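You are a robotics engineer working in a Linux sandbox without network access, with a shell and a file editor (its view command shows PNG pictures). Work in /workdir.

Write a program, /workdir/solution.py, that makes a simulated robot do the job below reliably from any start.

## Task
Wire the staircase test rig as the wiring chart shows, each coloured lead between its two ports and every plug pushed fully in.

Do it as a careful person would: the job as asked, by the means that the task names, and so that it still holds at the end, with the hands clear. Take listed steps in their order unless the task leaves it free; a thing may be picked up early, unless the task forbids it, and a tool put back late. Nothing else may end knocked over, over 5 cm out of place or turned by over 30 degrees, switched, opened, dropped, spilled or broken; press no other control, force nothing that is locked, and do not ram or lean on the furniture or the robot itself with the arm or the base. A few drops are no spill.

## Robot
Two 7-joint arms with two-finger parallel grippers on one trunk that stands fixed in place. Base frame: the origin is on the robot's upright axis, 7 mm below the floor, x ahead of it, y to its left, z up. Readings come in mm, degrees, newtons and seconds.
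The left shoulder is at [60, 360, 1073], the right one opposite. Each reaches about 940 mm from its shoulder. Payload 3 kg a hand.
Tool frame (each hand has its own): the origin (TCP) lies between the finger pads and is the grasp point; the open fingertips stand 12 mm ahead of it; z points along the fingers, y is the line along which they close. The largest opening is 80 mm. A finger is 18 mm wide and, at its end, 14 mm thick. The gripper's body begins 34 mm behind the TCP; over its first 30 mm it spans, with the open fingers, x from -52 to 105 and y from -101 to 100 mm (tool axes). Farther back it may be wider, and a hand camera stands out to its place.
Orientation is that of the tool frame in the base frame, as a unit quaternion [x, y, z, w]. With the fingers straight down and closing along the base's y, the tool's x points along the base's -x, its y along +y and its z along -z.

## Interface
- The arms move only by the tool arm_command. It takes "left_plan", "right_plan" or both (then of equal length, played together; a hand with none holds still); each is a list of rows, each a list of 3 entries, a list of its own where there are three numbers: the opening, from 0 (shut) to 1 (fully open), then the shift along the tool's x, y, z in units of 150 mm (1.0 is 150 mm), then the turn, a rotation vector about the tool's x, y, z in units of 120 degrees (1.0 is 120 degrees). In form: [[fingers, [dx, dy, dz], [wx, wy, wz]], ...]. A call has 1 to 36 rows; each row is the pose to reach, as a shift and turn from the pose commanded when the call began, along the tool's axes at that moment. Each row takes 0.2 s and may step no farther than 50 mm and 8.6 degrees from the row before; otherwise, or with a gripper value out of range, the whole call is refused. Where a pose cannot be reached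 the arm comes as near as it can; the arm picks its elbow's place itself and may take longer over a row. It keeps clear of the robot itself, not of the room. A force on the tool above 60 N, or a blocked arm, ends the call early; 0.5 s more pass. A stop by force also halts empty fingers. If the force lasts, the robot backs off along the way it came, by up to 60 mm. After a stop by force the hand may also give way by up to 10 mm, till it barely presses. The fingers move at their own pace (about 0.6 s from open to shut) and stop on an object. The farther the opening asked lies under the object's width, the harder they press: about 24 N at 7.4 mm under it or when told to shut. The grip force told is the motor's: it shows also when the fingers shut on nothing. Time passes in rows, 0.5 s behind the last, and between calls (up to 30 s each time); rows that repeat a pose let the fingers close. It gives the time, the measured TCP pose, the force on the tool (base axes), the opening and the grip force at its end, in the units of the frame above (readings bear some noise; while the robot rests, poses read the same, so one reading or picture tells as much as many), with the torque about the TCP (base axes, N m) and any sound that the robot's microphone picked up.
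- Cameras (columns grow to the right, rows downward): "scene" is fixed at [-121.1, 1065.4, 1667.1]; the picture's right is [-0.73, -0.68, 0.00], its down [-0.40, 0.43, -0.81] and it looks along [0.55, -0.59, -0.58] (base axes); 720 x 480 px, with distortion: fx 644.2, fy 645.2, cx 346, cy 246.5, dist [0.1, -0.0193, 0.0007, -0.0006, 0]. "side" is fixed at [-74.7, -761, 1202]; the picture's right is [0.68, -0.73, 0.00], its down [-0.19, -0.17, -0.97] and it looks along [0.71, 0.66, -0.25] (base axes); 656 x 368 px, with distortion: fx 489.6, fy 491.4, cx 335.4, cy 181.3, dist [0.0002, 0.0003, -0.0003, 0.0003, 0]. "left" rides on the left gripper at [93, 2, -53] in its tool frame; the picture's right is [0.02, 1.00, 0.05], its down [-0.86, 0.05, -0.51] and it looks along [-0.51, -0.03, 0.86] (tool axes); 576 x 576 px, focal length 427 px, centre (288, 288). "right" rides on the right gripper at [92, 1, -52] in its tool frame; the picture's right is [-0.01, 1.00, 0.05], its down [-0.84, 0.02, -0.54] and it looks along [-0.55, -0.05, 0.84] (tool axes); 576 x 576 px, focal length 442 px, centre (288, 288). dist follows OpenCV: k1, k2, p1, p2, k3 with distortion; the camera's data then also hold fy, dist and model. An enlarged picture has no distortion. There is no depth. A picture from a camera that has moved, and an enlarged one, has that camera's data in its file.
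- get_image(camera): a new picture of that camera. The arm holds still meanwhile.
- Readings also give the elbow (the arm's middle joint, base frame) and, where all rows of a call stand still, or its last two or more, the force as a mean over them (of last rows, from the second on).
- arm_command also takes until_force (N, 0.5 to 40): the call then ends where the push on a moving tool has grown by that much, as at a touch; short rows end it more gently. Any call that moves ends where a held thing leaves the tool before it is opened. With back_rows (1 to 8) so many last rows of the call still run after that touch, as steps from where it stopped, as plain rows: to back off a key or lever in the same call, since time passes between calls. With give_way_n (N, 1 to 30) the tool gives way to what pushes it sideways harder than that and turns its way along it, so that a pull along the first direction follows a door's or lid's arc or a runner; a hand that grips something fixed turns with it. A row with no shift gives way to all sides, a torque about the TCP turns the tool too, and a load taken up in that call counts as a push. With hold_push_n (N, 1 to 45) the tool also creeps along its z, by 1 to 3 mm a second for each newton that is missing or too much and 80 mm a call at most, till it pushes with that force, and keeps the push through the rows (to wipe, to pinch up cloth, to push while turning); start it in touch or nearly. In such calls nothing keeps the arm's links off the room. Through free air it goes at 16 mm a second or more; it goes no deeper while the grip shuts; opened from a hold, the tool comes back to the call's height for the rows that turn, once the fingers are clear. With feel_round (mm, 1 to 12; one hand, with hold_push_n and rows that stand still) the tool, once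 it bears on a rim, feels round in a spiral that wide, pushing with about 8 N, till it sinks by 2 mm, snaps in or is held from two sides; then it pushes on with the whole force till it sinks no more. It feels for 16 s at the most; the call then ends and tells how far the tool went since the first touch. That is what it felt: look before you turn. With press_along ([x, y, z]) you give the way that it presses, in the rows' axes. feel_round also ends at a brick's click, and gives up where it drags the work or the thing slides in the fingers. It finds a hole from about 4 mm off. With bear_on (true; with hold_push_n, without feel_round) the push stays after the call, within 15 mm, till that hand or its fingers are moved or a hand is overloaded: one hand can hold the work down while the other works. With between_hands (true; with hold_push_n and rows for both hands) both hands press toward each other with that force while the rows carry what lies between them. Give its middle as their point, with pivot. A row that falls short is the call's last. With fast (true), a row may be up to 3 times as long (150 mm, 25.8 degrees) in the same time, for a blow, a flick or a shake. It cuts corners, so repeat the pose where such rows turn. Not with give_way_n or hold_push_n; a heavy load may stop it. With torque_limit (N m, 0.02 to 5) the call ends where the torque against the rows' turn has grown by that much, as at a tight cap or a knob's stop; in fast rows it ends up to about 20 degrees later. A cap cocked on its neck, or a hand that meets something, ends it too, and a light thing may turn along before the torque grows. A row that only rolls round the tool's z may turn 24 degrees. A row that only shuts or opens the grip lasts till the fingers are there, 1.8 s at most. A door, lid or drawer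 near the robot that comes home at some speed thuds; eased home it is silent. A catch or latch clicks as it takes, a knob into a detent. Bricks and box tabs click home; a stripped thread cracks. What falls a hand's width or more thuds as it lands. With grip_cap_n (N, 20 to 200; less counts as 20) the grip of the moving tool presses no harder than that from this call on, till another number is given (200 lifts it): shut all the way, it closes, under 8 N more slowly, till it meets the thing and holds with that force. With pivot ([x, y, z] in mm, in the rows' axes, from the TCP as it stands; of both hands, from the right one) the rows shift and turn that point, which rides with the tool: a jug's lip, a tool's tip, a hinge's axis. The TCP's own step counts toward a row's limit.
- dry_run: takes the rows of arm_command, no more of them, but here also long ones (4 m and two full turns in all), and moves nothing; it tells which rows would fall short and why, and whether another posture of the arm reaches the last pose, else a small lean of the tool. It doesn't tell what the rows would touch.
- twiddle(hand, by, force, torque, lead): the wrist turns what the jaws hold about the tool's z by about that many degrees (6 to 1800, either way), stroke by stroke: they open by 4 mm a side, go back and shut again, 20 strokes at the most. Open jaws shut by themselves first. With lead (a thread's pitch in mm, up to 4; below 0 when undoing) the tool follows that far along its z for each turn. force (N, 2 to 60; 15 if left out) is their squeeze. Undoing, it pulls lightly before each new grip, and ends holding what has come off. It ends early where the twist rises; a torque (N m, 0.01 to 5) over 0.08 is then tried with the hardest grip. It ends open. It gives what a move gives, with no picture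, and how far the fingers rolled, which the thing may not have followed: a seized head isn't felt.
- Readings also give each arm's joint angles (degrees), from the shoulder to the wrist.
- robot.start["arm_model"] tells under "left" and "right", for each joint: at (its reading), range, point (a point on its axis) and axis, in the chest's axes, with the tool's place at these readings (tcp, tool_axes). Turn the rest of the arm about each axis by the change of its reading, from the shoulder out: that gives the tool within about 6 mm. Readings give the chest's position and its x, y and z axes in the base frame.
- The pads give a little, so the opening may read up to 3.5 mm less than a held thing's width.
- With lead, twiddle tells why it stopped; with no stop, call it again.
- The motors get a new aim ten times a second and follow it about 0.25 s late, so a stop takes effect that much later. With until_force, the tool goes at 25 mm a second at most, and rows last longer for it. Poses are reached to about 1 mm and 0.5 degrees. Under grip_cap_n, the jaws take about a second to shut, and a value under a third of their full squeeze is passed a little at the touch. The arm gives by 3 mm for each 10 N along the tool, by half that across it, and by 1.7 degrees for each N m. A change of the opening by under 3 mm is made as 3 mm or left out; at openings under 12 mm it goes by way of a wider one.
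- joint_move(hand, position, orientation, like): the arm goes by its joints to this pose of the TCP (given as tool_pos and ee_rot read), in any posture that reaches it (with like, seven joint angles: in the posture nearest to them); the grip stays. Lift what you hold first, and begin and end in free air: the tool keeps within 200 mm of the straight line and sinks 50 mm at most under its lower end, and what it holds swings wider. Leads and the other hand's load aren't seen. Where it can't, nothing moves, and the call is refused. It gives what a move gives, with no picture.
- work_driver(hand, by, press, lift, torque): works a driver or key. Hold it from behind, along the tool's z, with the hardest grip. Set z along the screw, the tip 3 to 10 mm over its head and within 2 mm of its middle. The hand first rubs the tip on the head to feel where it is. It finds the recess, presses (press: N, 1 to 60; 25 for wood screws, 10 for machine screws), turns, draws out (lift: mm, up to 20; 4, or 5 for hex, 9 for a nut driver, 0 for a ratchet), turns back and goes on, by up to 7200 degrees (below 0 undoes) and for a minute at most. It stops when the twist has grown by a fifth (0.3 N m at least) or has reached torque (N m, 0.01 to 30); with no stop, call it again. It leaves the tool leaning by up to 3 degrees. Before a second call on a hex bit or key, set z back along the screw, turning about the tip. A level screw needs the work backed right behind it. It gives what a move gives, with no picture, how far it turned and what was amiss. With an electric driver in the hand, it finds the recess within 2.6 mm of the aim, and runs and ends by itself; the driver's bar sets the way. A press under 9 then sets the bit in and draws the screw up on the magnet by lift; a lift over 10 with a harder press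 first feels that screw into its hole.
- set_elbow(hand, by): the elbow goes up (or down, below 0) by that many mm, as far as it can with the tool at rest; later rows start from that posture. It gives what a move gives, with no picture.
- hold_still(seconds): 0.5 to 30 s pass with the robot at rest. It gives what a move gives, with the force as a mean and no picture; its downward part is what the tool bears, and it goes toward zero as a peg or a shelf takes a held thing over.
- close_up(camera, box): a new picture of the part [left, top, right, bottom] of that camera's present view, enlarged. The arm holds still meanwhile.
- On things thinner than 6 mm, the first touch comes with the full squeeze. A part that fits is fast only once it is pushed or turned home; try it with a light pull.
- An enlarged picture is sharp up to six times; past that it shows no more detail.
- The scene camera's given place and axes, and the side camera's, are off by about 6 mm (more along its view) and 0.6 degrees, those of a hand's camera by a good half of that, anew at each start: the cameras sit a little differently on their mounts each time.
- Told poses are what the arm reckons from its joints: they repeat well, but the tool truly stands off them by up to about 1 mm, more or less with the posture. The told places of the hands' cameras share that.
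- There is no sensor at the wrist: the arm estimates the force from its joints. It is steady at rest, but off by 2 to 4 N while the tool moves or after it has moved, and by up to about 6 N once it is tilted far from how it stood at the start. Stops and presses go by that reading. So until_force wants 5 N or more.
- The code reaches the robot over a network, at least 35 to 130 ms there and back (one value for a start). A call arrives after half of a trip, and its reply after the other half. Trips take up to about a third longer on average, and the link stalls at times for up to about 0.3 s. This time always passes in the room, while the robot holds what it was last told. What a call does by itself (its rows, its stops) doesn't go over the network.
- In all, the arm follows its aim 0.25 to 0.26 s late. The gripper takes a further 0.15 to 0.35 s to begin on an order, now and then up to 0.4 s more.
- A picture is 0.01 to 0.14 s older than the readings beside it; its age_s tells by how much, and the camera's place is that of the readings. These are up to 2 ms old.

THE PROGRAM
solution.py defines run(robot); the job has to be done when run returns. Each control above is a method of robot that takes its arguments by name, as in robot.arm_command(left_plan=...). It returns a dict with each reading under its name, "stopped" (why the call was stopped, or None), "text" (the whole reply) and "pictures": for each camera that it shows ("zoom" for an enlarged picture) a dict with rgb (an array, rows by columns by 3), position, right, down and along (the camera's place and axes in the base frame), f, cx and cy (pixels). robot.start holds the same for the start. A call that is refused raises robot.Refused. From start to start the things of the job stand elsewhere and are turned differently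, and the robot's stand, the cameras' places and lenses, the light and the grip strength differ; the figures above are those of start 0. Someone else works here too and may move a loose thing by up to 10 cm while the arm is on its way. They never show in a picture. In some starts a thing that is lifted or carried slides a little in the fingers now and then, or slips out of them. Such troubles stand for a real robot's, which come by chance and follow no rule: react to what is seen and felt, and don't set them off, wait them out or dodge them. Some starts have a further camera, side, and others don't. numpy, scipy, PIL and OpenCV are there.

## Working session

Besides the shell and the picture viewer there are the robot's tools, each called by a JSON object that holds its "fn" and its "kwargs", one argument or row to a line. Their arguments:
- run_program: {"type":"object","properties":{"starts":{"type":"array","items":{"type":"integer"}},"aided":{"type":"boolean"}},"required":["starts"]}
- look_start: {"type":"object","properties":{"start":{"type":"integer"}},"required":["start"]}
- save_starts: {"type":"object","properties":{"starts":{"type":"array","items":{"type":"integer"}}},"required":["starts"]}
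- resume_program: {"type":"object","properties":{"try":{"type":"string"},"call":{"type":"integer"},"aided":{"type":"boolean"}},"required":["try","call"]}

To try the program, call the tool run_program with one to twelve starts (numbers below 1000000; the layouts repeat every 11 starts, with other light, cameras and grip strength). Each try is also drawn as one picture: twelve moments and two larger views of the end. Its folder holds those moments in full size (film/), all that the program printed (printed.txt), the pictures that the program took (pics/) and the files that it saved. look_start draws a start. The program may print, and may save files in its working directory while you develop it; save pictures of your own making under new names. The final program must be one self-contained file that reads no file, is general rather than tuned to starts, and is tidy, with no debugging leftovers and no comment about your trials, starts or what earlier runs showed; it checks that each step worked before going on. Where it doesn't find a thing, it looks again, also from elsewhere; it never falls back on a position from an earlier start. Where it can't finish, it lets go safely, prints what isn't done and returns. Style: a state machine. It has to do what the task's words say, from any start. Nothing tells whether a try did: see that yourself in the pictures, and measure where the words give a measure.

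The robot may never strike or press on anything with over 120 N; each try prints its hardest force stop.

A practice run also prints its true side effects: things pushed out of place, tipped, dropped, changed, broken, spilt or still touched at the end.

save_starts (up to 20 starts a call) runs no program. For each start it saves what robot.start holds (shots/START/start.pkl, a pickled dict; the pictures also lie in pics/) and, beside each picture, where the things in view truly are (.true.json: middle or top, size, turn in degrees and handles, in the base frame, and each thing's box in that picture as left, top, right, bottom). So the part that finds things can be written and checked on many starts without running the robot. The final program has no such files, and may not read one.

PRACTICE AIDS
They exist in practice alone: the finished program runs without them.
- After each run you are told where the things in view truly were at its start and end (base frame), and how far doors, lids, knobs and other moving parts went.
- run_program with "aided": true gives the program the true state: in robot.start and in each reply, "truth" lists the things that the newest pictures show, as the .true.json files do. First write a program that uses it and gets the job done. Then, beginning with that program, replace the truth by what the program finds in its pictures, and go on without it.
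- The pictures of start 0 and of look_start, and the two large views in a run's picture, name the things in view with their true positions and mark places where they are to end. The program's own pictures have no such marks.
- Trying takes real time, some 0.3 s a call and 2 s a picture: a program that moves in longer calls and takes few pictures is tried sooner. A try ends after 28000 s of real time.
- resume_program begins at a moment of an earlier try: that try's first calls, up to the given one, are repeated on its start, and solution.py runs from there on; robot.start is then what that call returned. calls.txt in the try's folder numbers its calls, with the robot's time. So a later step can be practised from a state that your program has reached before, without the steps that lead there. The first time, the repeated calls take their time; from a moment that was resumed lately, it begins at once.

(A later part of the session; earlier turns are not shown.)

```bash
cd /workdir && cat src/10_base.py src/20_rig.py src/25_chart.py
```

```text
import contextlib
import itertools

import cv2
import numpy as np
from scipy import ndimage, optimize
from scipy.spatial.transform import Rotation

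SIDE = {"left": 1, "right": -1}
OTHER = {"left": "right", "right": "left"}
UP = np.array([0.0, 0.0, 1.0])

# The robot (mm, degrees).
SHOULDER, PARKED = np.array([60.0, 360.0, 1073.0]), np.array([450.0, 470.0, 1050.0])
FULL_OPENING, EMPTY_GRIP = 80.0, 0.35
FINGER_TIP, FINGER_HALF_WIDTH, FINGER_THICKNESS = 12.0, 9.0, 14.0
WRIST_BACK, WRIST_ASIDE, WRIST_REACH = 207.0, 88.0, 695.0
TWIST_MIDDLE, TWIST_REACH = -45.0, 150.0
ELBOW_UP = (-20.0, 0.0, 140.0, 0.0, 60.0)

# The rig at scale 1. Its frame: origin amid the ports, x into the face, y to the left, z up.
PORT_Y = np.array([191.0, 153.0, 115.0, 63.7, 25.7, -25.7, -63.7, -101.7, -153.0, -191.0])
PORT_HEIGHT = 29.0
DISC_RADIUS = 7.3
RING_RADII = (2.3, 2.9)
RIG_DEPTH, RIG_HALF_LENGTH = 88.0, 223.0
RIG_HEIGHT, ROCKER_HEIGHT, BRACKET_HEIGHT = 70.0, 88.0, 8.0
BENCH_GUESS = 740.0

# How far the chart's stand reaches in front of its row of dots, and beyond the row's ends.
CHART_FRONT, CHART_SIDE = 115.0, 55.0

# A lead at scale 1. A plug's frame: origin where the pin leaves the body, x along the pin.
PIN, BODY, BOOT = 15.0, 29.4, 10.5
HALF_BODY, BODY_ROUNDING, BOOT_RADII, CORD_RADIUS = 6.0, 2.4, (4.2, 2.6), 1.8
CORD_LENGTH = 330.0

# What a pixel or a cell of the bench map shows: a lead's colour (its index) or one of the rest.
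COLOURS = ("brown", "black", "yellow", "red", "blue")
BROWN, BLACK, YELLOW, RED, BLUE, FREE, BLOCKED, UNSEEN = range(8)


class Trouble(Exception):
    """A step did not work out."""


def heading(yaw, pitch=0.0):
    yaw, pitch = np.radians([yaw, pitch])
    return np.array([np.cos(yaw) * np.cos(pitch), np.sin(yaw) * np.cos(pitch), np.sin(pitch)])


def yaw_of(vector):
    return float(np.degrees(np.arctan2(vector[1], vector[0])))


def wrap(angle):
    return (angle + 180.0) % 360.0 - 180.0


def apart(a, b):
    """The distance seen from above."""
    return float(np.hypot(a[0] - b[0], a[1] - b[1]))


def box(*ranges):
    """The corners of a box, or the points of a grid."""
    return np.array(list(itertools.product(*ranges)), float)


def disc_kernel(radius):
    size = 2 * int(round(radius)) + 1
    return cv2.getStructuringElement(cv2.MORPH_ELLIPSE, (size, size))


def grown(mask, radius):
    return cv2.dilate(mask.astype(np.uint8), disc_kernel(radius)) > 0


def distance_to(mask):
    return cv2.distanceTransform((~mask).astype(np.uint8), cv2.DIST_L2, 5)


class Frame:
    """A place and three axes (the columns of a matrix) in the base frame."""

    def __init__(self, origin, axes):
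        self.origin = np.array(origin, float)
        self.axes = np.array(axes, float)

    @staticmethod
    def pointing(origin, yaw, pitch=0.0):
        return Frame(origin, Rotation.from_euler("ZY", [yaw, -pitch], degrees=True).as_matrix())

    @property
    def bearing(self):
        return yaw_of(self.axes[:, 0])

    def to_base(self, local):
        return self.origin + np.asarray(local, float) @ self.axes.T

    def to_local(self, points):
        return (np.asarray(points, float) - self.origin) @ self.axes


class Pose(Frame):
    """A tool pose: fingers down, camera behind, facing `yaw`, the fingertips swung ahead by `tilt`."""

    def __init__(self, origin, yaw, tilt=0.0, roll=0.0):
        turn = Rotation.from_euler("ZXY", [yaw, roll, 180.0 - tilt], degrees=True)
        super().__init__(origin, turn.as_matrix())
        self.yaw, self.tilt, self.roll = yaw, tilt, roll

    @property
    def angles(self):
        return np.array([self.yaw, self.tilt, self.roll])

    def shifted(self, by):
        return Pose(self.origin + by, *self.angles)

    def at_height(self, z):
        return self.shifted((z - self.origin[2]) * UP)

    def towards(self, goal, step, turn=8.0):
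        """Evenly spaced poses up to the goal."""
        shift, swing = goal.origin - self.origin, goal.angles - self.angles
        count = int(np.ceil(max(np.linalg.norm(shift) / step, np.linalg.norm(swing) / turn)))
        return [Pose(self.origin + shift * k / count, *(self.angles + swing * k / count))
                for k in range(1, count + 1)]


class Picture(Frame):
    """A hand camera's picture; `mount` corrects the told place (mm) and axes (degrees)."""

    def __init__(self, data, mount):
        told = np.column_stack([data["right"], data["down"], data["along"]])
        super().__init__(data["position"] + told @ mount[:3],
                         told @ Rotation.from_rotvec(mount[3:], degrees=True).as_matrix())
        self.data, self.rgb, self.f = data, data["rgb"], data["f"]
        self.centre = np.array([data["cx"], data["cy"]]) - 0.5

    def project(self, points):
        local = self.to_local(points)
        return self.centre + self.f * local[..., :2] / np.maximum(local[..., 2:], 1.0)

    def rays(self, pixels):
        return (np.asarray(pixels, float) - self.centre) / self.f @ self.axes[:, :2].T + self.axes[:, 2]

    def on_plane(self, pixels, point, normal=UP):
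        rays = self.rays(pixels)
        return self.origin + rays * ((point - self.origin) @ normal / (rays @ normal))[..., None]

    def resample(self, image, points, outside=0):
        """The image's values at a grid of points in space."""
        pixels = np.clip(self.project(points), -1e4, 1e4).astype(np.float32)
        return cv2.remap(image, pixels, None, cv2.INTER_LINEAR, borderValue=outside)

    def covering(self, *solids):
        """A mask of the pixels that convex solids, given by their corners, cover."""
        mask = np.zeros(self.rgb.shape[:2], np.uint8)
        for corners in solids:
            ahead = self.to_local(corners)[:, 2] > 10
            if not ahead.all():
                corners = np.concatenate([np.linspace(a, b, 30) for a, b in itertools.combinations(corners, 2)])
                corners = corners[self.to_local(corners)[:, 2] > 10]
            if len(corners):
                cv2.fillConvexPoly(mask, cv2.convexHull(self.project(corners).round().astype(np.int32)), 1)
        return mask > 0

    def grey(self):
        return self.rgb.astype(np.float32).mean(axis=2)


class Arm:
    """One arm with its gripper and camera, and the rig's place as this arm finds it."""

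    def __init__(self, robot, name, readings):
        self.robot, self.name, self.readings = robot, name, readings
        self.side = SIDE[name]
        self.shoulder = SHOULDER * [1, self.side, 1]
        self.parked = Pose(PARKED * [1, self.side, 1], 0.0)
        self.rig, self.mount = None, np.zeros(6)
        self.asked_opening = FULL_OPENING
        self.last_yaw = 0.0
        self.port_offset = 0.0
        self.heard_snap = False
        self.first_picture, self.first_pose = robot.start["pictures"][name], self.pose

    def call(self, control, **arguments):
        reply = getattr(self.robot, control)(**arguments)
        self.readings.update(reply)
        self.heard_snap |= "snap" in str(reply.get("heard"))
        return reply

    @property
    def opening(self):
        return self.readings[self.name + "_opening"]

    @property
    def holds_plug(self):
        return self.asked_opening == 0 and self.opening > 1.5 * HALF_BODY

    @property
    def force(self):
        return np.array(self.readings[self.name + "_wrist_force"])

    @property
    def is_twisted(self):
        """Straight moves can roll the upper arm and the forearm round, towards the ends of their ranges."""
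        _, _, upper_arm, _, forearm, _, _ = self.readings[self.name + "_joint angles"]
        return abs(upper_arm) > 70 or abs(forearm) > 100

    @property
    def pose(self):
        yaw, roll, pitch = Rotation.from_quat(self.readings[self.name + "_ee_rot"]).as_euler("ZXY", degrees=True)
        yaw = self.last_yaw + wrap(yaw - self.last_yaw)
        return Pose(self.readings[self.name + "_tool_pos"], yaw, wrap(180.0 - pitch), roll)

    def unwound(self, origin, yaw):
        """The same yaw, counted from the middle of the last joint's range."""
        middle = yaw_of(origin - self.shoulder) + self.side * TWIST_MIDDLE
        return middle + wrap(yaw - middle)

    def reaches(self, pose):
        x, y, z = pose.to_local(self.shoulder)
        twist = self.side * (pose.yaw - yaw_of(pose.origin - self.shoulder))
        return (np.hypot(np.hypot(x, y) - WRIST_ASIDE, z + WRIST_BACK) < WRIST_REACH
                and abs(twist - TWIST_MIDDLE) < TWIST_REACH)

    def is_at(self, pose):
        turn = Rotation.from_matrix(self.pose.axes.T @ pose.axes).magnitude()
        return np.linalg.norm(self.pose.origin - pose.origin) < 5 and np.degrees(turn) < 3

    def rows(self, poses):
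        here = self.pose
        return [[self.asked_opening / FULL_OPENING, (here.to_local(pose.origin) / 150.0).tolist(),
                 (Rotation.from_matrix(here.axes.T @ pose.axes).as_rotvec(degrees=True) / 120.0).tolist()]
                for pose in poses]

    def path(self, goals, step, turn):
        poses = [self.pose]
        for goal in goals:
            poses += poses[-1].towards(goal, step, turn)
        return poses[1:] or poses

    def move(self, *goals, step=40.0, turn=7.0, **options):
        """Goes through the poses in straight lines. Gives why it was stopped, or None."""
        poses = self.path(goals, step, turn)
        for first in range(0, len(poses), 36):
            part = poses[first:first + 36]
            reply = self.call("arm_command", **{self.name + "_plan": self.rows(part)}, **options)
            here = self.pose
            self.last_yaw = min(part, key=lambda pose: abs(wrap(pose.yaw - here.yaw))).yaw
            if reply["stopped"]:
                return reply["stopped"]
        return None

    def untwist(self):
        """Goes by the joints to the parking place, with the elbow up."""
        swing = yaw_of(self.parked.origin - self.shoulder)
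        self.last_yaw = self.parked.yaw
        with contextlib.suppress(self.robot.Refused):
            self.call("joint_move", hand=self.name, position=self.parked.origin.tolist(),
                      orientation=Rotation.from_matrix(self.parked.axes).as_quat().tolist(), like=[swing, *ELBOW_UP, swing])

    def can_follow(self, *goals):
        reply = self.robot.dry_run(**{self.name + "_plan": self.rows(self.path(goals, 150.0, 30.0)[:36])})
        return "fall short" not in reply["text"]

    def set_fingers(self, opening):
        self.asked_opening = opening
        self.move(self.pose)
        return self.opening

    def view_from(self, pose):
        """The camera's geometry with the tool at that pose."""
        data = dict(self.first_picture)
        data["position"] = pose.to_base(self.first_pose.to_local(data["position"]))
        for axis in ("right", "down", "along"):
            data[axis] = pose.axes @ self.first_pose.axes.T @ data[axis]
        return Picture(data, self.mount)

    def viewpoint(self, eye, target, below=0.0):
        """The pose whose camera, at `eye`, has the target `below` degrees under the picture's middle."""
        upright = self.view_from(Pose(np.zeros(3), 0.0))
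        lean = np.degrees(np.arctan2(upright.axes[0, 2], -upright.axes[2, 2]))
        sight = np.asarray(target, float) - eye
        pose = Pose(eye, yaw_of(sight), np.degrees(np.arctan2(np.hypot(*sight[:2]), -sight[2])) - lean - below)
        return pose.shifted(eye - self.view_from(pose).origin)

    def look(self):
        return Picture(self.call("get_image", camera=self.name)["pictures"][self.name], self.mount)

    def look_closer(self, point, radius):
        """An enlarged picture of what lies within `radius` of a point."""
        view = self.view_from(self.pose)
        size = view.rgb.shape[0]
        half = int(np.clip(view.f * radius / view.to_local(point)[2], size / 12, size / 2))
        col, row = np.clip(view.project(point), half, size - half).astype(int).tolist()
        reply = self.call("close_up", camera=self.name, box=[col - half, row - half, col + half, row + half])
        return Picture(reply["pictures"]["zoom"], self.mount)

    def fingers(self, margin):
        """Convex solids round the fingers as they stand."""
        inner, wide = self.opening / 2 - margin, FINGER_HALF_WIDTH + margin
        outer = self.opening / 2 + FINGER_THICKNESS + margin
        tip = box((-wide, wide), (inner, outer), (-10, FINGER_TIP + margin))
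        root = np.vstack([box((-wide, wide), (inner, outer), [-5]),
                          box((-wide - 2, wide + 2), (inner, outer + 13), (-20, -45))])
        return [self.pose.to_base(solid * [1, side, 1]) for solid in (tip, root) for side in (1, -1)]


class Rig(Frame):
    """The test rig's port face."""

    def __init__(self, origin, yaw, scale):
        super().__init__(origin, Frame.pointing(origin, yaw).axes)
        self.yaw, self.scale = yaw, scale
        self.inward, self.leftward = self.axes[:, 0], self.axes[:, 1]
        self.ports = self.origin + np.outer(PORT_Y * scale, self.leftward)
        self.bench = self.origin[2] - PORT_HEIGHT * scale
        self.depth, self.half_length = RIG_DEPTH * scale, RIG_HALF_LENGTH * scale

    def spot(self, x, y, height=0.0):
        """A point by its place in the rig's frame and its height over the bench."""
        return self.to_base([x, y, self.bench + height - self.origin[2]])

    def solid(self, margin):
        ends = (-self.half_length - margin, self.half_length + margin)
        case = box((-margin, self.depth + margin), ends, (0, RIG_HEIGHT * self.scale + margin))
        controls = box((20, self.depth - 20), (-self.half_length + 30, self.half_length - 40), [ROCKER_HEIGHT])
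        return np.array([self.spot(*corner) for corner in np.vstack([case, controls])])

    def distance(self, points):
        """How far points lie outside the rig's outline, seen from above; below 0 inside."""
        local = self.to_local(points)
        x, y = np.abs(local[..., 0] - self.depth / 2) - self.depth / 2, np.abs(local[..., 1]) - self.half_length
        return np.hypot(np.maximum(x, 0), np.maximum(y, 0)) + np.minimum(np.maximum(x, y), 0)

    def faces(self, points):
        """Whether points lie before the ports, where the cords of seated plugs hang."""
        local = self.to_local(points)
        return (local[..., 0] < 0) & (np.abs(local[..., 1]) < self.half_length + 20)

    def seat(self, port):
        """The frame of a plug that is fully in that port."""
        return Frame(self.ports[port], self.axes)


def peak_offset(before, at, after):
    return 0.5 * (before - after) / min(before - 2 * at + after, -1e-9)


def find_discs(picture, rig, middle, half_size, per_mm, least, upper_part=False):
    """Pixels of the dark port discs that show on a patch of the rig's face, the best first."""
    across, down = (np.arange(-half, half, 1 / per_mm) for half in half_size)
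    grid = middle + across[None, :, None] * rig.leftward - down[:, None, None] * UP
    grey = picture.grey()
    face = picture.resample(grey, grid, float(np.median(grey)))
    reach = int(1.4 * DISC_RADIUS * per_mm)
    radius = np.hypot(*np.mgrid[-reach:reach + 1, -reach:reach + 1]) / (per_mm * rig.scale)
    pattern = (radius > DISC_RADIUS) + 0.7 * ((radius > RING_RADII[0]) & (radius < RING_RADII[1]))
    pattern = cv2.GaussianBlur(pattern.astype(np.float32), (0, 0), 0.4 * per_mm)
    if upper_part:
        pattern = pattern[:reach + int(1.5 * per_mm)]
    match = cv2.matchTemplate(face, pattern, cv2.TM_CCOEFF_NORMED)
    depth = cv2.matchTemplate(face, pattern, cv2.TM_CCOEFF) / (pattern.var() * pattern.size)
    match[depth < 10] = 0
    peaks = (match == ndimage.maximum_filter(match, 2 * reach)) & (match > least)
    found = []
    for row, col in sorted(np.argwhere(peaks[1:-1, 1:-1]) + 1, key=lambda at: -match[tuple(at)])[:40]:
        y = across[col + reach] + peak_offset(*match[row, col - 1:col + 2]) / per_mm
        z = down[row + reach] + peak_offset(*match[row - 1:row + 2, col]) / per_mm
        found.append(picture.project(middle + y * rig.leftward - z * UP))
    return np.reshape(found, (-1, 2))


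def find_rig(picture, target):
    """The rig, roughly, from the spacing of its ports in a picture aimed at `target`; or None."""
    facing = Rig(target, yaw_of(target - picture.origin), 1.0)
    spots = picture.on_plane(find_discs(picture, facing, target, (330, 130), 1.5, 0.6), target)
    best, best_score = None, 6.0
    for a, b in itertools.permutations(spots, 2):
        length, yaw = np.linalg.norm(a - b), yaw_of(a - b) - 90.0
        if length < 180 or abs(wrap(yaw)) > 50:
            continue
        for i, j in itertools.combinations(range(len(PORT_Y)), 2):
            scale = length / (PORT_Y[i] - PORT_Y[j])
            if 0.8 < scale < 1.25:
                ports = a + np.outer(PORT_Y - PORT_Y[i], (a - b) * scale / length)
                miss = np.linalg.norm(ports[:, None] - spots, axis=2).min(axis=1)
                score = np.clip(1 - (miss / 4.0) ** 2, 0, 1).sum()
                if score > best_score:
                    best, best_score = Rig((ports[0] + ports[-1]) / 2, wrap(yaw), scale), score
    return best


def sight_ports(picture, rig):
    """The ports that show in a picture: their numbers and pixels."""
    pixels = find_discs(picture, rig, rig.origin, (240, 40), 3.0, 0.8)
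    if not len(pixels):
        return np.zeros(0, int), pixels
    offsets = picture.on_plane(pixels, rig.origin, rig.inward)[:, None] - rig.ports
    numbers = np.linalg.norm(offsets, axis=2).argmin(axis=1)
    offsets = offsets[np.arange(len(pixels)), numbers]
    rim = picture.f * 1.5 * DISC_RADIUS / picture.to_local(rig.ports[numbers])[:, 2:]
    good = np.linalg.norm(offsets - np.median(offsets, axis=0), axis=1) < 9
    good &= np.all((pixels > rim) & (pixels < picture.rgb.shape[0] - rim), axis=1)
    return numbers[good], pixels[good]


def adjust(rig, sightings):
    """Fits the rig and the camera's seat on its mount to all sightings. Also gives the error left (mm)."""
    def errors(values):
        ports = Rig(values[:3], *values[3:5]).ports
        parts = []
        for data, numbers, pixels in sightings:
            picture = Picture(data, values[5:])
            mm_per_pixel = picture.to_local(ports[numbers])[:, 2:] / picture.f
            parts.append(((picture.project(ports[numbers]) - pixels) * mm_per_pixel).ravel())
        return np.concatenate(parts)

    def weighted(values):
        return np.r_[errors(values) / 0.5, (values[4] - 1) / 0.03, values[5:8] / 4.0, values[8:] / 0.4]

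    fit = optimize.least_squares(weighted, np.r_[rig.origin, rig.yaw, rig.scale, np.zeros(6)],
                                 loss="soft_l1", f_scale=2.0, x_scale="jac").x
    return Rig(fit[:3], *fit[3:5]), fit[5:], float(np.sqrt(np.mean(errors(fit) ** 2)))


CHART_INKS = np.array([[0.63, 0.4, 0.28], [0.25, 0.25, 0.27], [1.1, 0.95, 0.22], [1.0, 0.25, 0.22], [0.25, 0.45, 1.0]])


def read_wiring(picture, rig):
    """Each colour's two ports, from the chart's row of ten coloured dots, and the pixels of its ends; or None."""
    ratio = cv2.GaussianBlur(picture.rgb.astype(np.float32), (0, 0), 0.8) / (cv2.medianBlur(picture.rgb, 31) + 1.0)
    ink = np.clip(1 - ratio.min(axis=2), 0, 1).astype(np.float32)
    roundish = cv2.GaussianBlur(cv2.erode(ink, disc_kernel(1)), (0, 0), 2.0)
    rows, cols = np.nonzero((roundish == ndimage.maximum_filter(roundish, 11)) & (roundish > 0.25))
    dots = np.column_stack([cols, rows])
    unlike = np.linalg.norm(ratio[rows, cols, None] - CHART_INKS, axis=2)
    rightward = picture.project(rig.ports[-1]) - picture.project(rig.ports[0])

    even = (PORT_Y[0] - PORT_Y) / np.ptp(PORT_Y)
    slants = np.linspace(-0.3, 0.4, 15)[:, None]
    spacings = even * (1 + slants) / (1 + slants * even)
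    best, least = None, 0.012
    for first, last in itertools.permutations(dots, 2):
        span = last - first
        length = np.linalg.norm(span)
        if length < 150 or span @ rightward < 0.85 * length * np.linalg.norm(rightward):
            continue
        in_line = np.flatnonzero(np.abs((dots - first) @ [span[1], -span[0]]) < 3.0 * length)
        if len(in_line) < len(PORT_Y):
            continue
        gaps = np.abs(spacings[..., None] - (dots[in_line] - first) @ span / length ** 2)
        misses = gaps.min(axis=2).max(axis=1)
        row = unlike[in_line[gaps[misses.argmin()].argmin(axis=1)]]
        wiring = {colour: np.flatnonzero(row.argmin(axis=1) == colour).tolist() for colour in range(len(COLOURS))}
        if misses.min() < least and row.min(axis=1).max() < 0.35 and all(len(two) == 2 for two in wiring.values()):
            best, least = (wiring, (first, last)), misses.min()
    return best


def triangulate(pictures, pixels):
    """The point nearest to the lines of sight through a pixel of each picture."""
    rays = [picture.rays(pixel) for picture, pixel in zip(pictures, pixels)]
    across = [np.eye(3) - np.outer(ray, ray) / (ray @ ray) for ray in rays]
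    return np.linalg.solve(sum(across), sum(part @ picture.origin for part, picture in zip(across, pictures)))
```

```bash
cd /workdir && cat src/40_plan.py
```

```text
# Points on the hand's underside, front and back, on its camera and on its fingers (tool frame).
HAND = np.vstack([
    box(np.linspace(-22, 22, 6), np.linspace(-102, 102, 26), [-34]),
    box((-42, -32, 32, 42), np.linspace(-102, 102, 26), [-37]),
    box((-52, 52), np.linspace(-102, 102, 26), (-42, -60, -80, -110)),
    box((65, 80, 100), (-22, 0, 22), [-42]),
    box([118], (-22, 0, 22), (-66, -100)),
    box((-11, 11), (-39, 39), [-20]),
    box((-9, 9), (-26, -12, 12, 26), [FINGER_TIP])])

# Ways to grip, the best first: the hand's turn against the plug or the cord, and its tilt.
WAYS_TO_PLUG_IN = list(itertools.product((0, 15, -15, 30, -30), (18, 13)))
WAYS_TO_MOVE = [(skew + turn, tilt) for skew in (0, 25, -25) for tilt in (0, 25, -25, -40) for turn in (0, 180)]
GRIP_BACK = 17.0
NUDGE = 36.0
CARRY_HEIGHTS = (90.0, 130.0)

# A cord keeps a bend in its middle; this is how far each boot lies from that bend.
LEG = 150.0


def touch_height(tilt):
    """The TCP's height when the fingertips touch the bench."""
    return FINGER_TIP * np.cos(np.radians(tilt)) + FINGER_HALF_WIDTH * abs(np.sin(np.radians(tilt))) + 0.5


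def middle_of(plug):
    return plug.to_base([-BODY / 2, 0, 0])


def boot_of(plug):
    return plug.to_base([-BODY - BOOT, 0, 0])


def plug_with_boot_at(place, yaw):
    return Frame.pointing(place + (BODY + BOOT) * heading(yaw), yaw)


def towed(plug, point, target):
    """Where a plug comes to lie when its cord is drawn from that point to the target."""
    boot = boot_of(plug)
    pull, line = max(apart(boot, target) - apart(boot, point), 0.0), yaw_of(boot - target)
    return plug_with_boot_at(boot - pull * heading(line), line + wrap(plug.bearing - line) * np.exp(-pull / 40))


class Job:
    """A grip on a lead that lies on the bench, or with no width a touch from above.

    With a route, it only serves to move the lead along that.
    """

    def __init__(self, colour, arm, pose, width, plug):
        self.colour, self.arm, self.pose, self.width, self.plug = colour, arm, pose, width, plug
        self.opening = self.route = None


class Hold:
    """How a plug sits in the fingers: its place in the tool frame, and the tilt that makes it level."""

    def __init__(self, pose, plug):
        self.place = pose.to_local(plug.origin) * [1, 0, 1]
        x, _, z = plug.axes[:, 0] @ pose.axes
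        self.tilt = float(np.degrees(np.arctan2(z, -x)))

    @staticmethod
    def after_grip(pose, plug):
        """The closing fingers turn a lying plug into line with them."""
        return Hold(pose, Frame.pointing(plug.to_base([-GRIP_BACK, 0, 0]) + GRIP_BACK * heading(pose.yaw), pose.yaw))

    def pose_for(self, origin, yaw):
        """The tool pose that has the plug level at that place."""
        pose = Pose(origin, yaw, self.tilt)
        return pose.shifted(-pose.axes @ self.place)

    def plug_at(self, pose):
        return Frame.pointing(pose.to_base(self.place), pose.yaw, pose.tilt - self.tilt)


class Planner:
    """Finds grips and ways that are clear on the bench map."""

    def __init__(self, bench_map, arms):
        self.map, self.rig, self.arms = bench_map, bench_map.rig, arms
        self.failed_grips = []

    def nearest_first(self, point):
        return sorted(self.arms, key=lambda arm: np.linalg.norm(arm.shoulder - point))

    def arms_for(self, port):
        """The arms that reach a port with a plug, the nearer one first."""
        pose = Pose(self.rig.seat(port).to_base([-GRIP_BACK, 0, 8]), self.rig.yaw, WAYS_TO_PLUG_IN[0][1])
        near, far = self.nearest_first(pose.origin)
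        return [near, far] if far.reaches(pose) else [near]

    # Grips.

    def fits(self, arm, pose):
        return arm.reaches(pose) and self.map.clears(pose.to_base(HAND))

    def hand_poses(self, point, along, ways, arms):
        """The poses with the fingertips on the bench at a point, in which a hand has room."""
        for (turn, tilt), arm in itertools.product(ways, arms):
            place = point - heading(along + turn) * FINGER_TIP * np.sin(np.radians(tilt))
            place[2] = arm.rig.bench + touch_height(tilt)
            pose = Pose(place, arm.unwound(place, along + turn), tilt)
            if self.fits(arm, pose):
                yield arm, pose

    def has_room(self, plug, arms):
        """Whether one of the hands has room to take a plug squarely, whatever lies beside it on the bench."""
        return any(self.hand_poses(plug.to_base([-GRIP_BACK, 0, 0]), plug.bearing, WAYS_TO_PLUG_IN[:1], arms))

    def finger_room(self, pose, opening):
        across = opening / 2 + np.linspace(0, FINGER_THICKNESS, 8)
        tips = box(np.linspace(-FINGER_HALF_WIDTH, FINGER_HALF_WIDTH, 10), np.r_[across, -across], (FINGER_TIP, 2))
        return self.map.room[self.map.index(pose.to_base(tips))].min()

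    def has_failed(self, pose):
        return any(apart(failed.origin, pose.origin) < 6 and np.abs(failed.angles - pose.angles).max() < 4.5
                   for failed in self.failed_grips)

    def grips(self, colour, point, along, ways, arms, plug=None):
        """The grips on a plug, or else on a cord, whose fingers come down on bare bench."""
        for arm, pose in self.hand_poses(point, along, ways, arms):
            job = Job(colour, arm, pose, 2 * (HALF_BODY if plug else CORD_RADIUS), plug)
            skew = np.radians(pose.yaw - along)
            span = (job.width + 2 * FINGER_HALF_WIDTH * abs(np.sin(skew))) / abs(np.cos(skew))
            room, job.opening = max((self.finger_room(pose, span + play), span + play) for play in (5, 7, 9, 11, 14))
            if room >= 2.0 and not self.has_failed(pose):
                yield job

    def plug_grips(self, colour, plug, ways, arms):
        return self.grips(colour, plug.to_base([-GRIP_BACK, 0, 0]), plug.bearing, ways, arms, plug)

    def cord_grips(self, colour, cord, k):
        return self.grips(colour, cord[k], yaw_of(cord[k - 2] - cord[k + 2]), WAYS_TO_MOVE, self.nearest_first(cord[k]))

    def take(self, colour, plug, port):
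        """A grip with which the plug can be put into the port, or None."""
        arms = self.arms_for(port)
        for job in self.plug_grips(colour, plug, WAYS_TO_PLUG_IN, arms):
            seated = Hold.after_grip(job.pose, plug).pose_for(self.rig.ports[port], self.rig.yaw)
            if job.arm is arms[0] or job.arm.reaches(seated):
                return job
        return None

    # Ways.

    def route(self, arm, poses, heights, load=np.zeros((0, 3))):
        """The poses at the first of the heights at which the way through them is clear, or None."""
        points = np.vstack([HAND, load])
        for height in heights:
            lifted = [pose.at_height(arm.rig.bench + height) for pose in poses]
            way = (pose for here, there in zip(lifted, lifted[1:]) for pose in here.towards(there, 8.0, 5.0))
            if all(arm.reaches(pose) and self.map.clears(pose.to_base(points)) for pose in way):
                return lifted
        return None

    def carry_route(self, arm, hold, goal, extra_high):
        """The way of a held plug round the rig's front corner, and over the cords there, to above the goal; or None."""
        start = arm.pose
        _, y, _ = self.rig.to_local(start.origin)
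        end = self.rig.half_length + 45
        corner = [Pose(self.rig.spot(-85, np.sign(y) * end), *goal.angles)] if abs(y) > end else []
        plug = hold.plug_at(start).to_base(box(np.linspace(-BODY, PIN, 7), (-7, 7), [-HALF_BODY]))
        routes = (self.route(arm, [start, *between, goal], CARRY_HEIGHTS[extra_high:], start.to_local(plug))
                  for between in (corner, []))
        return next(filter(None, routes), None)

    def best_move(self, colour, options):
        """Of (worth, grip, the pose in which to let go), the best one that has a clear way; or None."""
        between_leads = self.map.room_for(colour, leads_only=True)
        for _, job, goal in sorted(options, key=lambda option: -option[0])[:400]:
            line = np.linspace(job.pose.origin, goal.origin, 40)
            over_hanging_cords = np.any(self.rig.faces(line) & (between_leads[self.map.index(line)] < 20))
            heights = touch_height(goal.tilt) + np.array([55] if over_hanging_cords else [15, 35])
            job.route = self.fits(job.arm, goal) and self.route(job.arm, [job.pose, goal], heights)
            if job.route:
                return job
        return None

    # Moving a lead to where it can be taken.

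    def ease(self, plug, arms, room):
        """From 0 to 1: how surely one of the hands could take a plug that came to lie about there."""
        free = np.clip((room[self.map.index(middle_of(plug))] - 18) / 30, 0, 1)
        if not (free and self.has_room(plug, arms)):
            return 0.0
        variants = [Frame.pointing(plug.to_base([ahead, aside, 0]), plug.bearing + turn)
                    for ahead, aside, turn in ((25, 0, 0), (5, 20, 20), (5, -20, -20))]
        return free * (1 + sum(self.has_room(variant, arms) for variant in variants)) / 4

    def places_for(self, colour, plug, port, anchor):
        """Where a plug could be laid so as to be taken for its port, as (worth, the plug there).

        A plug that is let go swings into line with its cord, so each place comes with the turn that the cord favours.
        """
        mate = anchor or next((other for other in self.map.plugs[colour] if other is not plug), plug)
        bend = (boot_of(plug) + boot_of(mate) - LEG * (plug.axes[:, 0] + mate.axes[:, 0])) / 2
        bend_side = anchor.to_base([-BODY - BOOT - LEG, 0, 0]) if anchor else bend
        mate_line = mate.to_base(box(range(-100, 16, 10), [0], [0]))
        room, arms, places = self.map.room_for(colour), self.arms_for(port), []
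        for x, y in box(range(-160, 101, 20), range(-560, 561, 20)):
            boot = self.rig.spot(x, y, HALF_BODY)
            span = apart(boot, boot_of(mate))
            if span < 55 or apart(boot, plug.origin) > 480 or anchor and span > 1.75 * LEG:
                continue
            splay = np.degrees(np.arccos(min(span / LEG / 2, 1)))
            yaw = min(yaw_of(boot - boot_of(mate)) + np.array([splay, -splay]),
                      key=lambda yaw: apart(boot - LEG * heading(yaw), bend_side))
            laid, new_bend = plug_with_boot_at(boot, yaw), boot - LEG * heading(yaw)
            if self.rig.distance(new_bend) < 20 or np.linalg.norm(mate_line - middle_of(laid), axis=1).min() < 50:
                continue
            ease = self.ease(laid, arms, room)
            if ease:
                effort = (apart(boot, boot_of(plug)) + apart(new_bend, bend)) / CORD_LENGTH
                places.append((3 * ease - 2 * self.rig.faces(boot) - effort, laid))
        return sorted(places, key=lambda place: -place[0])[:60]

    def shift(self, colour, plug, port, anchor):
        """A job that lays one plug elsewhere, holding it or the stiff piece of cord behind it; or None."""
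        cord = self.map.trace(colour, plug, 80.0)
        holds = [(0, self.plug_grips(colour, plug, WAYS_TO_MOVE, self.nearest_first(plug.origin)))]
        holds += [(k, self.cord_grips(colour, cord, k)) for k in range(3, len(cord) - 2, 2)]
        jobs = [(k, job) for k, grips in holds for job in itertools.islice(grips, 4)][:16]
        options = []
        for (k, job), (worth, laid) in itertools.product(jobs, self.places_for(colour, plug, port, anchor) if jobs else []):
            turn = wrap(laid.bearing - plug.bearing)
            goal = Pose(laid.to_base(plug.to_local(job.pose.origin)), job.pose.yaw + turn, job.pose.tilt)
            if apart(laid.origin, plug.origin) > 25 + 2 * k:
                options.append((worth - 0.05 * k - 0.003 * abs(turn) - 0.005 * abs(job.pose.tilt), job, goal))
        return self.best_move(colour, options)

    def nudge(self, colour, plug, ways):
        """A job that slides a plug aside under the shut fingers, away from what lies against it; or None."""
        for side in (1, -1):
            away = side * plug.axes[:, 1]
            lane = middle_of(plug) + np.outer([-NUDGE / 2, 20, NUDGE, NUDGE + 15], away)
            crowded, *ahead = self.map.room[self.map.index(lane)]
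            leaves_rig = self.rig.distance(lane[-1]) > self.rig.distance(lane[0]) + NUDGE
            nudged = Frame(plug.origin + NUDGE * away, plug.axes)
            if crowded > 9 or min(ahead) < 9 or not (leaves_rig or self.has_room(nudged, self.arms)):
                continue
            point = middle_of(plug) + (FINGER_THICKNESS - 4.5) * away
            for arm, pose in self.hand_poses(point, plug.bearing, ways, self.nearest_first(point)):
                job = Job(colour, arm, pose.shifted(2 * HALF_BODY * UP), 0.0, plug)
                job.opening, job.route = 0.0, [job.pose.shifted(NUDGE * away)]
                if self.fits(arm, job.route[0]) and not self.has_failed(job.pose):
                    return job
        return None

    def haul(self, colour, plug, anchor):
        """A job that draws the loose end of a plugged-in lead out into the open, as far as its cord allows; or None."""
        length, room, options = CORD_LENGTH * self.rig.scale, self.map.room_for(colour), []
        cord = self.map.trace(colour, plug, length - 90)
        for k in range(4, len(cord) - 2, 2):
            grips = itertools.islice(self.cord_grips(colour, cord, k), 1)
            for job, way in itertools.product(grips, range(100, 261, 16)):
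                target = boot_of(anchor) + 0.88 * (length - 4 * k) * heading(self.rig.yaw + way)
                goal = job.pose.shifted((target - job.pose.origin) * [1, 1, 0])
                gain = self.rig.distance(middle_of(towed(plug, cord[k], target))) - self.rig.distance(middle_of(plug))
                clear = min(room[self.map.index(target)], 60)
                if gain > 10 and clear > 15:
                    uncrowded = min(self.finger_room(job.pose, 20.0), 7.0) / 3
                    options.append((min(gain, 75) / 25 + clear / 30 + uncrowded - self.rig.faces(target), job, goal))
        return self.best_move(colour, options)

    def tow_grips(self, colour):
        """The best few grips to tow a loose lead by, as (flaw, grip). It is best held squarely in its bend."""
        middle, grips = CORD_LENGTH * self.rig.scale / 2, []
        ends = np.mean([boot_of(plug) for plug in self.map.plugs[colour]], axis=0)
        for plug in self.map.plugs[colour]:
            cord = self.map.trace(colour, plug, middle + 24)
            for k in range(4, len(cord) - 2):
                for job in itertools.islice(self.cord_grips(colour, cord, k), 1):
                    slant = abs(heading(job.pose.yaw) @ heading(yaw_of(ends - cord[k])))
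                    flaw = abs(4 * k - middle) / 60 + 1.5 * slant
                    grips.append((flaw + abs(job.opening - 17.6) / 30 + abs(job.pose.tilt) / 200, job))
        return sorted(grips, key=lambda grip: grip[0])[:9:3]

    def tow(self, colour, port):
        """A job that draws a loose lead by its cord till its plugs are easy to take, or None."""
        plugs, rig = self.map.plugs[colour], self.rig
        ends = np.mean([boot_of(plug) for plug in plugs], axis=0)
        room, between_leads = self.map.room_for(colour), self.map.room_for(colour, leads_only=True)
        spots, options = box(range(-225, 50, 30), range(-630, 631, 30)), []
        for (flaw, job), (x, y) in itertools.product(self.tow_grips(colour), spots):
            point = job.pose.origin
            target = rig.spot(x, y, point[2] - rig.bench)
            pull = apart(ends, target) - apart(ends, point)
            swing = wrap(yaw_of(ends - target) - yaw_of(ends - point))
            bend = target - (LEG - apart(ends, point)) * heading(yaw_of(ends - target))
            if pull < 30 or abs(swing) > 80 or apart(point, target) > 340 or rig.to_local(bend)[0] < -240:
                continue
            moved = [towed(plug, point, target) for plug in plugs]
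            trails = np.array([np.linspace(boot_of(plug), target, 40) for plug in plugs])
            if np.any(rig.distance(trails) < np.minimum(rig.distance(trails[:, :1]), 30) - 5):
                continue
            first = max(self.ease(plug, self.arms_for(port), room) for plug in moved)
            if not first:
                continue
            lie = np.linspace(target, np.mean([plug.origin for plug in moved], axis=0), 20)
            spacing = abs((boot_of(plugs[0]) - boot_of(plugs[-1])) @ heading(yaw_of(ends - target) + 90))
            worth = (2 * first + min(self.ease(plug, self.arms, room) for plug in moved)
                     + min(between_leads[self.map.index(lie)].min(), 45) / 30
                     + min(abs(rig.to_local(lie)[:, 1]).min(), 400) / 150
                     - max(36 - spacing, 0) * np.exp(-pull / 120) / 12 * (len(plugs) - 1))
            effort = (flaw + apart(point, target) / 400 + abs(swing) / 100
                      + 2 * np.mean(between_leads[self.map.index(trails)] < 8))
            options.append((worth - effort, job, Pose(target, job.pose.yaw + swing, job.pose.tilt)))
        return self.best_move(colour, options)
```

```bash
cd /workdir && sed -n 1,300p src/50_machine.py
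```

```text
OPENING_HEIGHT, SAFE_HEIGHT, FREE_HEIGHT = 58.0, 130.0, 240.0
HOVER_DEPTH, HOVER_RISES = -45.0, (25.0, 10.0)
ARM_STIFFNESS = 4.0
FIRM_PUSH, HARDEST_PUSH, HARDEST_PULL = 38.0, 53.0, 50.0
SEATED_GAP, LOOSE_GAP = 1.3, 2.0
ENTRY_RISES = (0.0, 0.8, -0.6)
SEARCH_OFFSETS = np.array([(0, 0), (2, 0), (-2, 0), (0, 1.7), (0, -1.7), (3, 1.5), (-3, 1.5), (3, -1.5), (-3, -1.5)])
MOST_TROUBLES, MOST_TRIES, MOST_PUSHES = 25, 24, 7

# Views for the left arm, mirrored for the right: the camera's place in the rig's frame, and what it aims at.
CALIBRATION_VIEWS = (((-300, 60, 200), 20, 0), ((-170, 280, 130), 110, 0), ((-100, 110, 170), 110, 5),
                     ((-170, -70, 130), 70, 0), ((-185, 10, 55), 10, 22), ((-185, 130, 55), 130, 22))
BENCH_VIEWS = {"front": ((-220, 90, 360), (-80, 90)), "side": ((-170, 400, 420), (20, 400)),
               "back": ((-100, 380, 400), (210, 380)), "end": ((-170, 620, 420), (40, 620))}


class WiringMachine:
    """The job as a state machine: each state is a method that returns the next one."""

    def __init__(self, robot):
        self.robot = robot
        readings = dict(robot.start)
        self.arms = {name: Arm(robot, name, readings) for name in SIDE}
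        self.arm = self.arms["left"]
        self.rig = self.wiring = self.map = self.planner = None
        self.seated = set()
        self.due_views, self.spare_views = [], []
        self.job = self.hold = self.port = self.sight_offset = None
        self.troubles = self.attempts = self.snags = 0
        self.was_sent_on = False
        self.tries = [0] * len(COLOURS)
        self.pushes, self.gaps = [0] * len(PORT_Y), np.zeros(len(PORT_Y))

    def run(self):
        state = self.locate_rig
        while state:
            try:
                state = state()
            except (Trouble, self.robot.Refused) as trouble:
                print(f"{state.__name__}: {trouble}")
                state = self.after_trouble(state)

    def after_trouble(self, state):
        self.troubles += 1
        if state == self.finish:
            return self.report
        if self.troubles > (MOST_TROUBLES if self.wiring else 2):
            return self.finish
        if self.arm.holds_plug and state in (self.carry, self.aim, self.insert):
            self.snags += 1
            return self.carry if self.snags < 2 else self.set_down
        return self.recover if self.wiring else self.locate_rig

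    # What the states share.

    @property
    def other_arm(self):
        return self.arms[OTHER[self.arm.name]]

    def colour_of(self, port):
        return next(colour for colour, ports in self.wiring.items() if port in ports)

    def open_ports(self, colour):
        return [port for port in self.wiring[colour] if port not in self.seated]

    def anchor(self, colour):
        """This lead's seated plug, or None."""
        return next((self.rig.seat(port) for port in self.wiring[colour] if port in self.seated), None)

    def port_for(self, colour, plug):
        return min(self.open_ports(colour), key=lambda port: np.linalg.norm(self.rig.ports[port] - plug.origin))

    def before_chart(self, pose):
        return pose.shifted(-max(self.rig.to_local(pose.origin)[0], 0) * self.rig.inward)

    def travel(self, arm, goal):
        """Moves an empty hand above the work, and keeps it in front of the chart."""
        ends, between = [arm.pose, goal], []
        if self.rig:
            ends = [pose.at_height(max(pose.origin[2], self.rig.bench + SAFE_HEIGHT)) for pose in ends]
            if np.linalg.norm(goal.origin - arm.pose.origin) > 60:
                between = [self.before_chart(pose) for pose in ends]
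        arm.move(ends[0], *between, ends[1], goal)
        if np.linalg.norm(arm.pose.origin - goal.origin) > 60:
            raise Trouble(f"the {arm.name} hand did not get where it was sent")

    def park(self, arm):
        try:
            if not arm.is_at(arm.parked):
                self.travel(arm, arm.parked)
        except Trouble:
            if arm.readings["stopped"] or not arm.is_twisted:
                raise
        if arm.is_twisted:
            arm.untwist()

    def work_with(self, arm):
        self.arm = arm
        self.park(self.other_arm)
        if arm.is_twisted:
            self.park(arm)

    def look_from(self, arm, eye, target):
        self.work_with(arm)
        arm.asked_opening = FULL_OPENING
        self.travel(arm, arm.viewpoint(eye, target))
        return arm.look()

    def creep(self, *goals, force=8.0):
        """Moves slowly where nothing should be in the way, and backs off from what is."""
        arm = self.arm
        way = [arm.pose, *arm.path(goals, 10.0, 7.0)]
        if arm.move(*goals, step=10.0, until_force=force):
            reached = np.argmin([np.linalg.norm(pose.origin - arm.pose.origin) for pose in way])
            arm.move(*way[reached::-1][1:4], step=10.0)
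            raise Trouble("the hand met something, or lost what it held")

    def twist_free(self, turn):
        """Turns the open hand to and fro, so that a cord which hangs on the upper edge of a pad slides off."""
        arm, here = self.arm, self.arm.pose
        for yaw in (here.yaw + turn, here.yaw - turn):
            way = here.towards(Pose(here.origin, yaw), 10.0, 6.0)
            arm.move(*itertools.takewhile(lambda pose: self.planner.fits(arm, pose), way), until_force=12.0)
            arm.move(here, until_force=20.0)

    def draw_to(self, *goals):
        """Moves the empty hand slowly, and frees it from a cord that holds it back."""
        arm = self.arm
        for turn in (60, 100, 140, 170):
            with contextlib.suppress(Trouble):
                return self.creep(*goals, force=12.0)
            self.twist_free(turn)
        raise Trouble(f"a cord holds the {arm.name} hand")

    def rise(self, height):
        if self.arm.pose.origin[2] < self.rig.bench + height - 5:
            self.draw_to(self.arm.pose.at_height(self.rig.bench + height))

    def withdraw(self):
        self.rise(OPENING_HEIGHT)
        self.arm.set_fingers(FULL_OPENING)
        self.rise(SAFE_HEIGHT)

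    def let_go(self, play, lower=True):
        """Lowers what the hand holds till it rests, opens the fingers by `play` and lifts the hand clear.

        On the way up the fingers shut once more, to feel that nothing has stayed between them.
        """
        arm = self.arm
        if arm.asked_opening == 0:
            if lower and arm.opening > EMPTY_GRIP:
                lowest = arm.rig.bench + touch_height(arm.pose.tilt)
                arm.move(arm.pose.at_height(lowest), step=4.0, until_force=6.0)
            arm.set_fingers(max(arm.opening + play, 15.0))
            self.rise(OPENING_HEIGHT)
            for turn in (50, 90, 130):
                if arm.set_fingers(0.0) < EMPTY_GRIP:
                    break
                arm.set_fingers(50.0)
                self.twist_free(turn)
        self.withdraw()

    def stand_back(self):
        if self.planner:
            self.let_go(9.0, lower=self.arm.holds_plug)
            self.rise(FREE_HEIGHT)
        self.park(self.other_arm)
        if self.planner:
            self.draw_to(self.before_chart(self.arm.pose), self.arm.parked)
        self.park(self.arm)

    def at_port(self, depth, aside=0.0, above=0.0):
        """The tool pose that has the held plug's pin that deep in its port."""
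        rig = self.arm.rig
        return self.hold.pose_for(rig.seat(self.port).to_base([depth - PIN * rig.scale, aside, above]), rig.yaw)

    def depth(self):
        return (self.arm.pose.origin - self.at_port(0.0).origin) @ self.rig.inward

    def watch_port(self):
        """An enlarged picture of the port, from the side, by the other hand."""
        watcher = self.other_arm
        seat = watcher.rig.seat(self.port)
        target = seat.to_base([-50, 0, 5])
        place = watcher.viewpoint(seat.to_base([-120, watcher.side * 350, 90]), target, 15)
        if not watcher.is_at(place):
            watcher.asked_opening = FULL_OPENING
            self.travel(watcher, place)
        return watcher.look_closer(target, 75.0)

    def gap_at(self, picture, port, turn_axis):
        """Measures how far the plug in a port stands off the rig's face."""
        seat = self.arm.rig.seat(port)
        disc = picture.covering(seat.to_base(box((-1, 2), (-9, 9), (-9, 9))))
        plug, share, _ = fit_plug(picture, likeness_to(picture, self.colour_of(port), seat), disc,
                                  Frame(seat.to_base([-6, 0, 0]), seat.axes), self.rig.scale, turn_axis,
                                  [(8, 2, 1.0, 0, 1, [0]), (1.2, 1.0, 0.2, 0, 1, [0, -15, 30])])
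        if share < 0.3:
            self.seated.discard(port)
            raise Trouble("a plug is not in its port")
        self.gaps[port] = -seat.to_local(plug.origin)[0]
        return self.gaps[port]

    def survey_anew(self, due=("front", "side")):
        self.due_views = [(self.arm, name) for name in due]
        self.spare_views = [view for view in itertools.product((self.arm, self.other_arm), BENCH_VIEWS)
                            if view not in self.due_views]
        return self.survey

    # Getting to know the place.

    def locate_rig(self):
        for x, (name, y) in itertools.product((740, 640), (("left", -20), ("right", -200), ("left", 200))):
            arm, target = self.arms[name], np.array([x, y, BENCH_GUESS + PORT_HEIGHT])
            self.rig = find_rig(self.look_from(arm, target + [-340, arm.side * 40, 230], target), target)
            if self.rig:
                return self.calibrate
        raise Trouble("the rig is not to be seen")

    def calibrate(self):
        """Each arm views the ports from several sides, which gives their places and its camera's true seat."""
        for arm in (self.arm, self.other_arm):
            self.work_with(arm)
            rig, mirror, sightings = self.rig, np.array([1, arm.side, 1]), []
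            for eye, aim, below in CALIBRATION_VIEWS:
                arm.move(arm.viewpoint(rig.to_base(eye * mirror), rig.to_base([0, aim, 0] * mirror), below))
                picture = arm.look()
                sightings.append((picture.data, *sight_ports(picture, rig)))
                if len(sightings[0][1]) < 5:
                    raise Trouble("too few ports show")
                rig, arm.mount, error = adjust(rig, sightings)
                if error > 1.0:
                    raise Trouble("the views of the ports don't agree")
            self.rig = arm.rig = rig
        return self.read_chart

    def read_chart(self):
        """Two views of the chart that agree give the wiring, and where the chart stands."""
        views = []
        for back, y in itertools.product((-260, -340), (130, -50, 40)):
            eye = self.rig.spot(back, self.arm.side * y, 340)
            picture = self.look_from(self.arm, eye, self.rig.spot(330, 0, 200))
            reading = read_wiring(picture, self.rig)
            if not reading:
                continue
            for earlier, (wiring, ends) in views:
                if wiring == reading[0]:
                    self.wiring = wiring
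                    self.map = BenchMap(self.rig, [triangulate((earlier, picture), pair) for pair in zip(ends, reading[1])])
                    self.planner = Planner(self.map, list(self.arms.values()))
                    self.due_views = list(itertools.product((self.arm, self.other_arm), ("back", "front", "side")))
                    return self.survey
            views.append((picture, reading))
        raise Trouble("the chart can't be read")

    # Finding the next thing to do.

    def survey(self):
        if len(self.seated) == len(PORT_Y):
            return self.inspect
        while self.due_views:
            arm, name = self.due_views.pop(0)
            (x, y, height), (aim_x, aim_y) = BENCH_VIEWS[name]
            picture = self.look_from(arm, self.rig.spot(x, arm.side * y, height), self.rig.spot(aim_x, arm.side * aim_y))
            self.enter(picture)
        return self.choose

    def enter(self, picture):
        self.map.update(picture, self.arm.fingers(3.0), self.seated)
        for colour, plugs in self.map.plugs.items():
            del plugs[len(self.open_ports(colour)):]

    def jobs_for(self, colour):
        """The best job first. A plug is taken as it lies, if it and its mate lie well; else the lead is first moved."""
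        planner, anchor = self.planner, self.anchor(colour)
        plugs = sorted(self.map.plugs[colour], key=lambda plug: self.rig.distance(plug.origin))
        if not plugs:
            return
        self.port = port = self.port_for(colour, plugs[0])
        takes = (planner.take(colour, plug, port) for plug in plugs)
        shifts = (planner.shift(colour, plug, port, anchor) for plug in plugs)
        nudges = (planner.nudge(colour, plug, WAYS_TO_MOVE[:2]) for plug in plugs[::-1])
        slanted_nudges = (planner.nudge(colour, plug, WAYS_TO_MOVE[2:]) for plug in plugs[::-1])
        pulls = (planner.haul(colour, plug, anchor) if anchor else planner.tow(colour, port) for plug in plugs[:1])
        if anchor and self.rig.faces(plugs[0].origin) and self.map.is_entangled(colour, plugs[0]):
            remedies = takes, pulls, shifts, nudges
        elif anchor:
            remedies = takes, shifts, pulls, nudges
        elif self.is_handy(colour) or self.tries[colour] % 6 >= 4:
            remedies = takes, nudges, shifts, pulls
        else:
            remedies = pulls, takes, shifts, nudges
        yield from filter(None, itertools.chain(*remedies, slanted_nudges))

    def cover_of(self, colour):
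        loose = [other for other in self.wiring if other != colour and not self.anchor(other)]
        return self.map.lies_under(colour, loose)

    def is_handy(self, colour):
        end_covered, _ = self.cover_of(colour)
```

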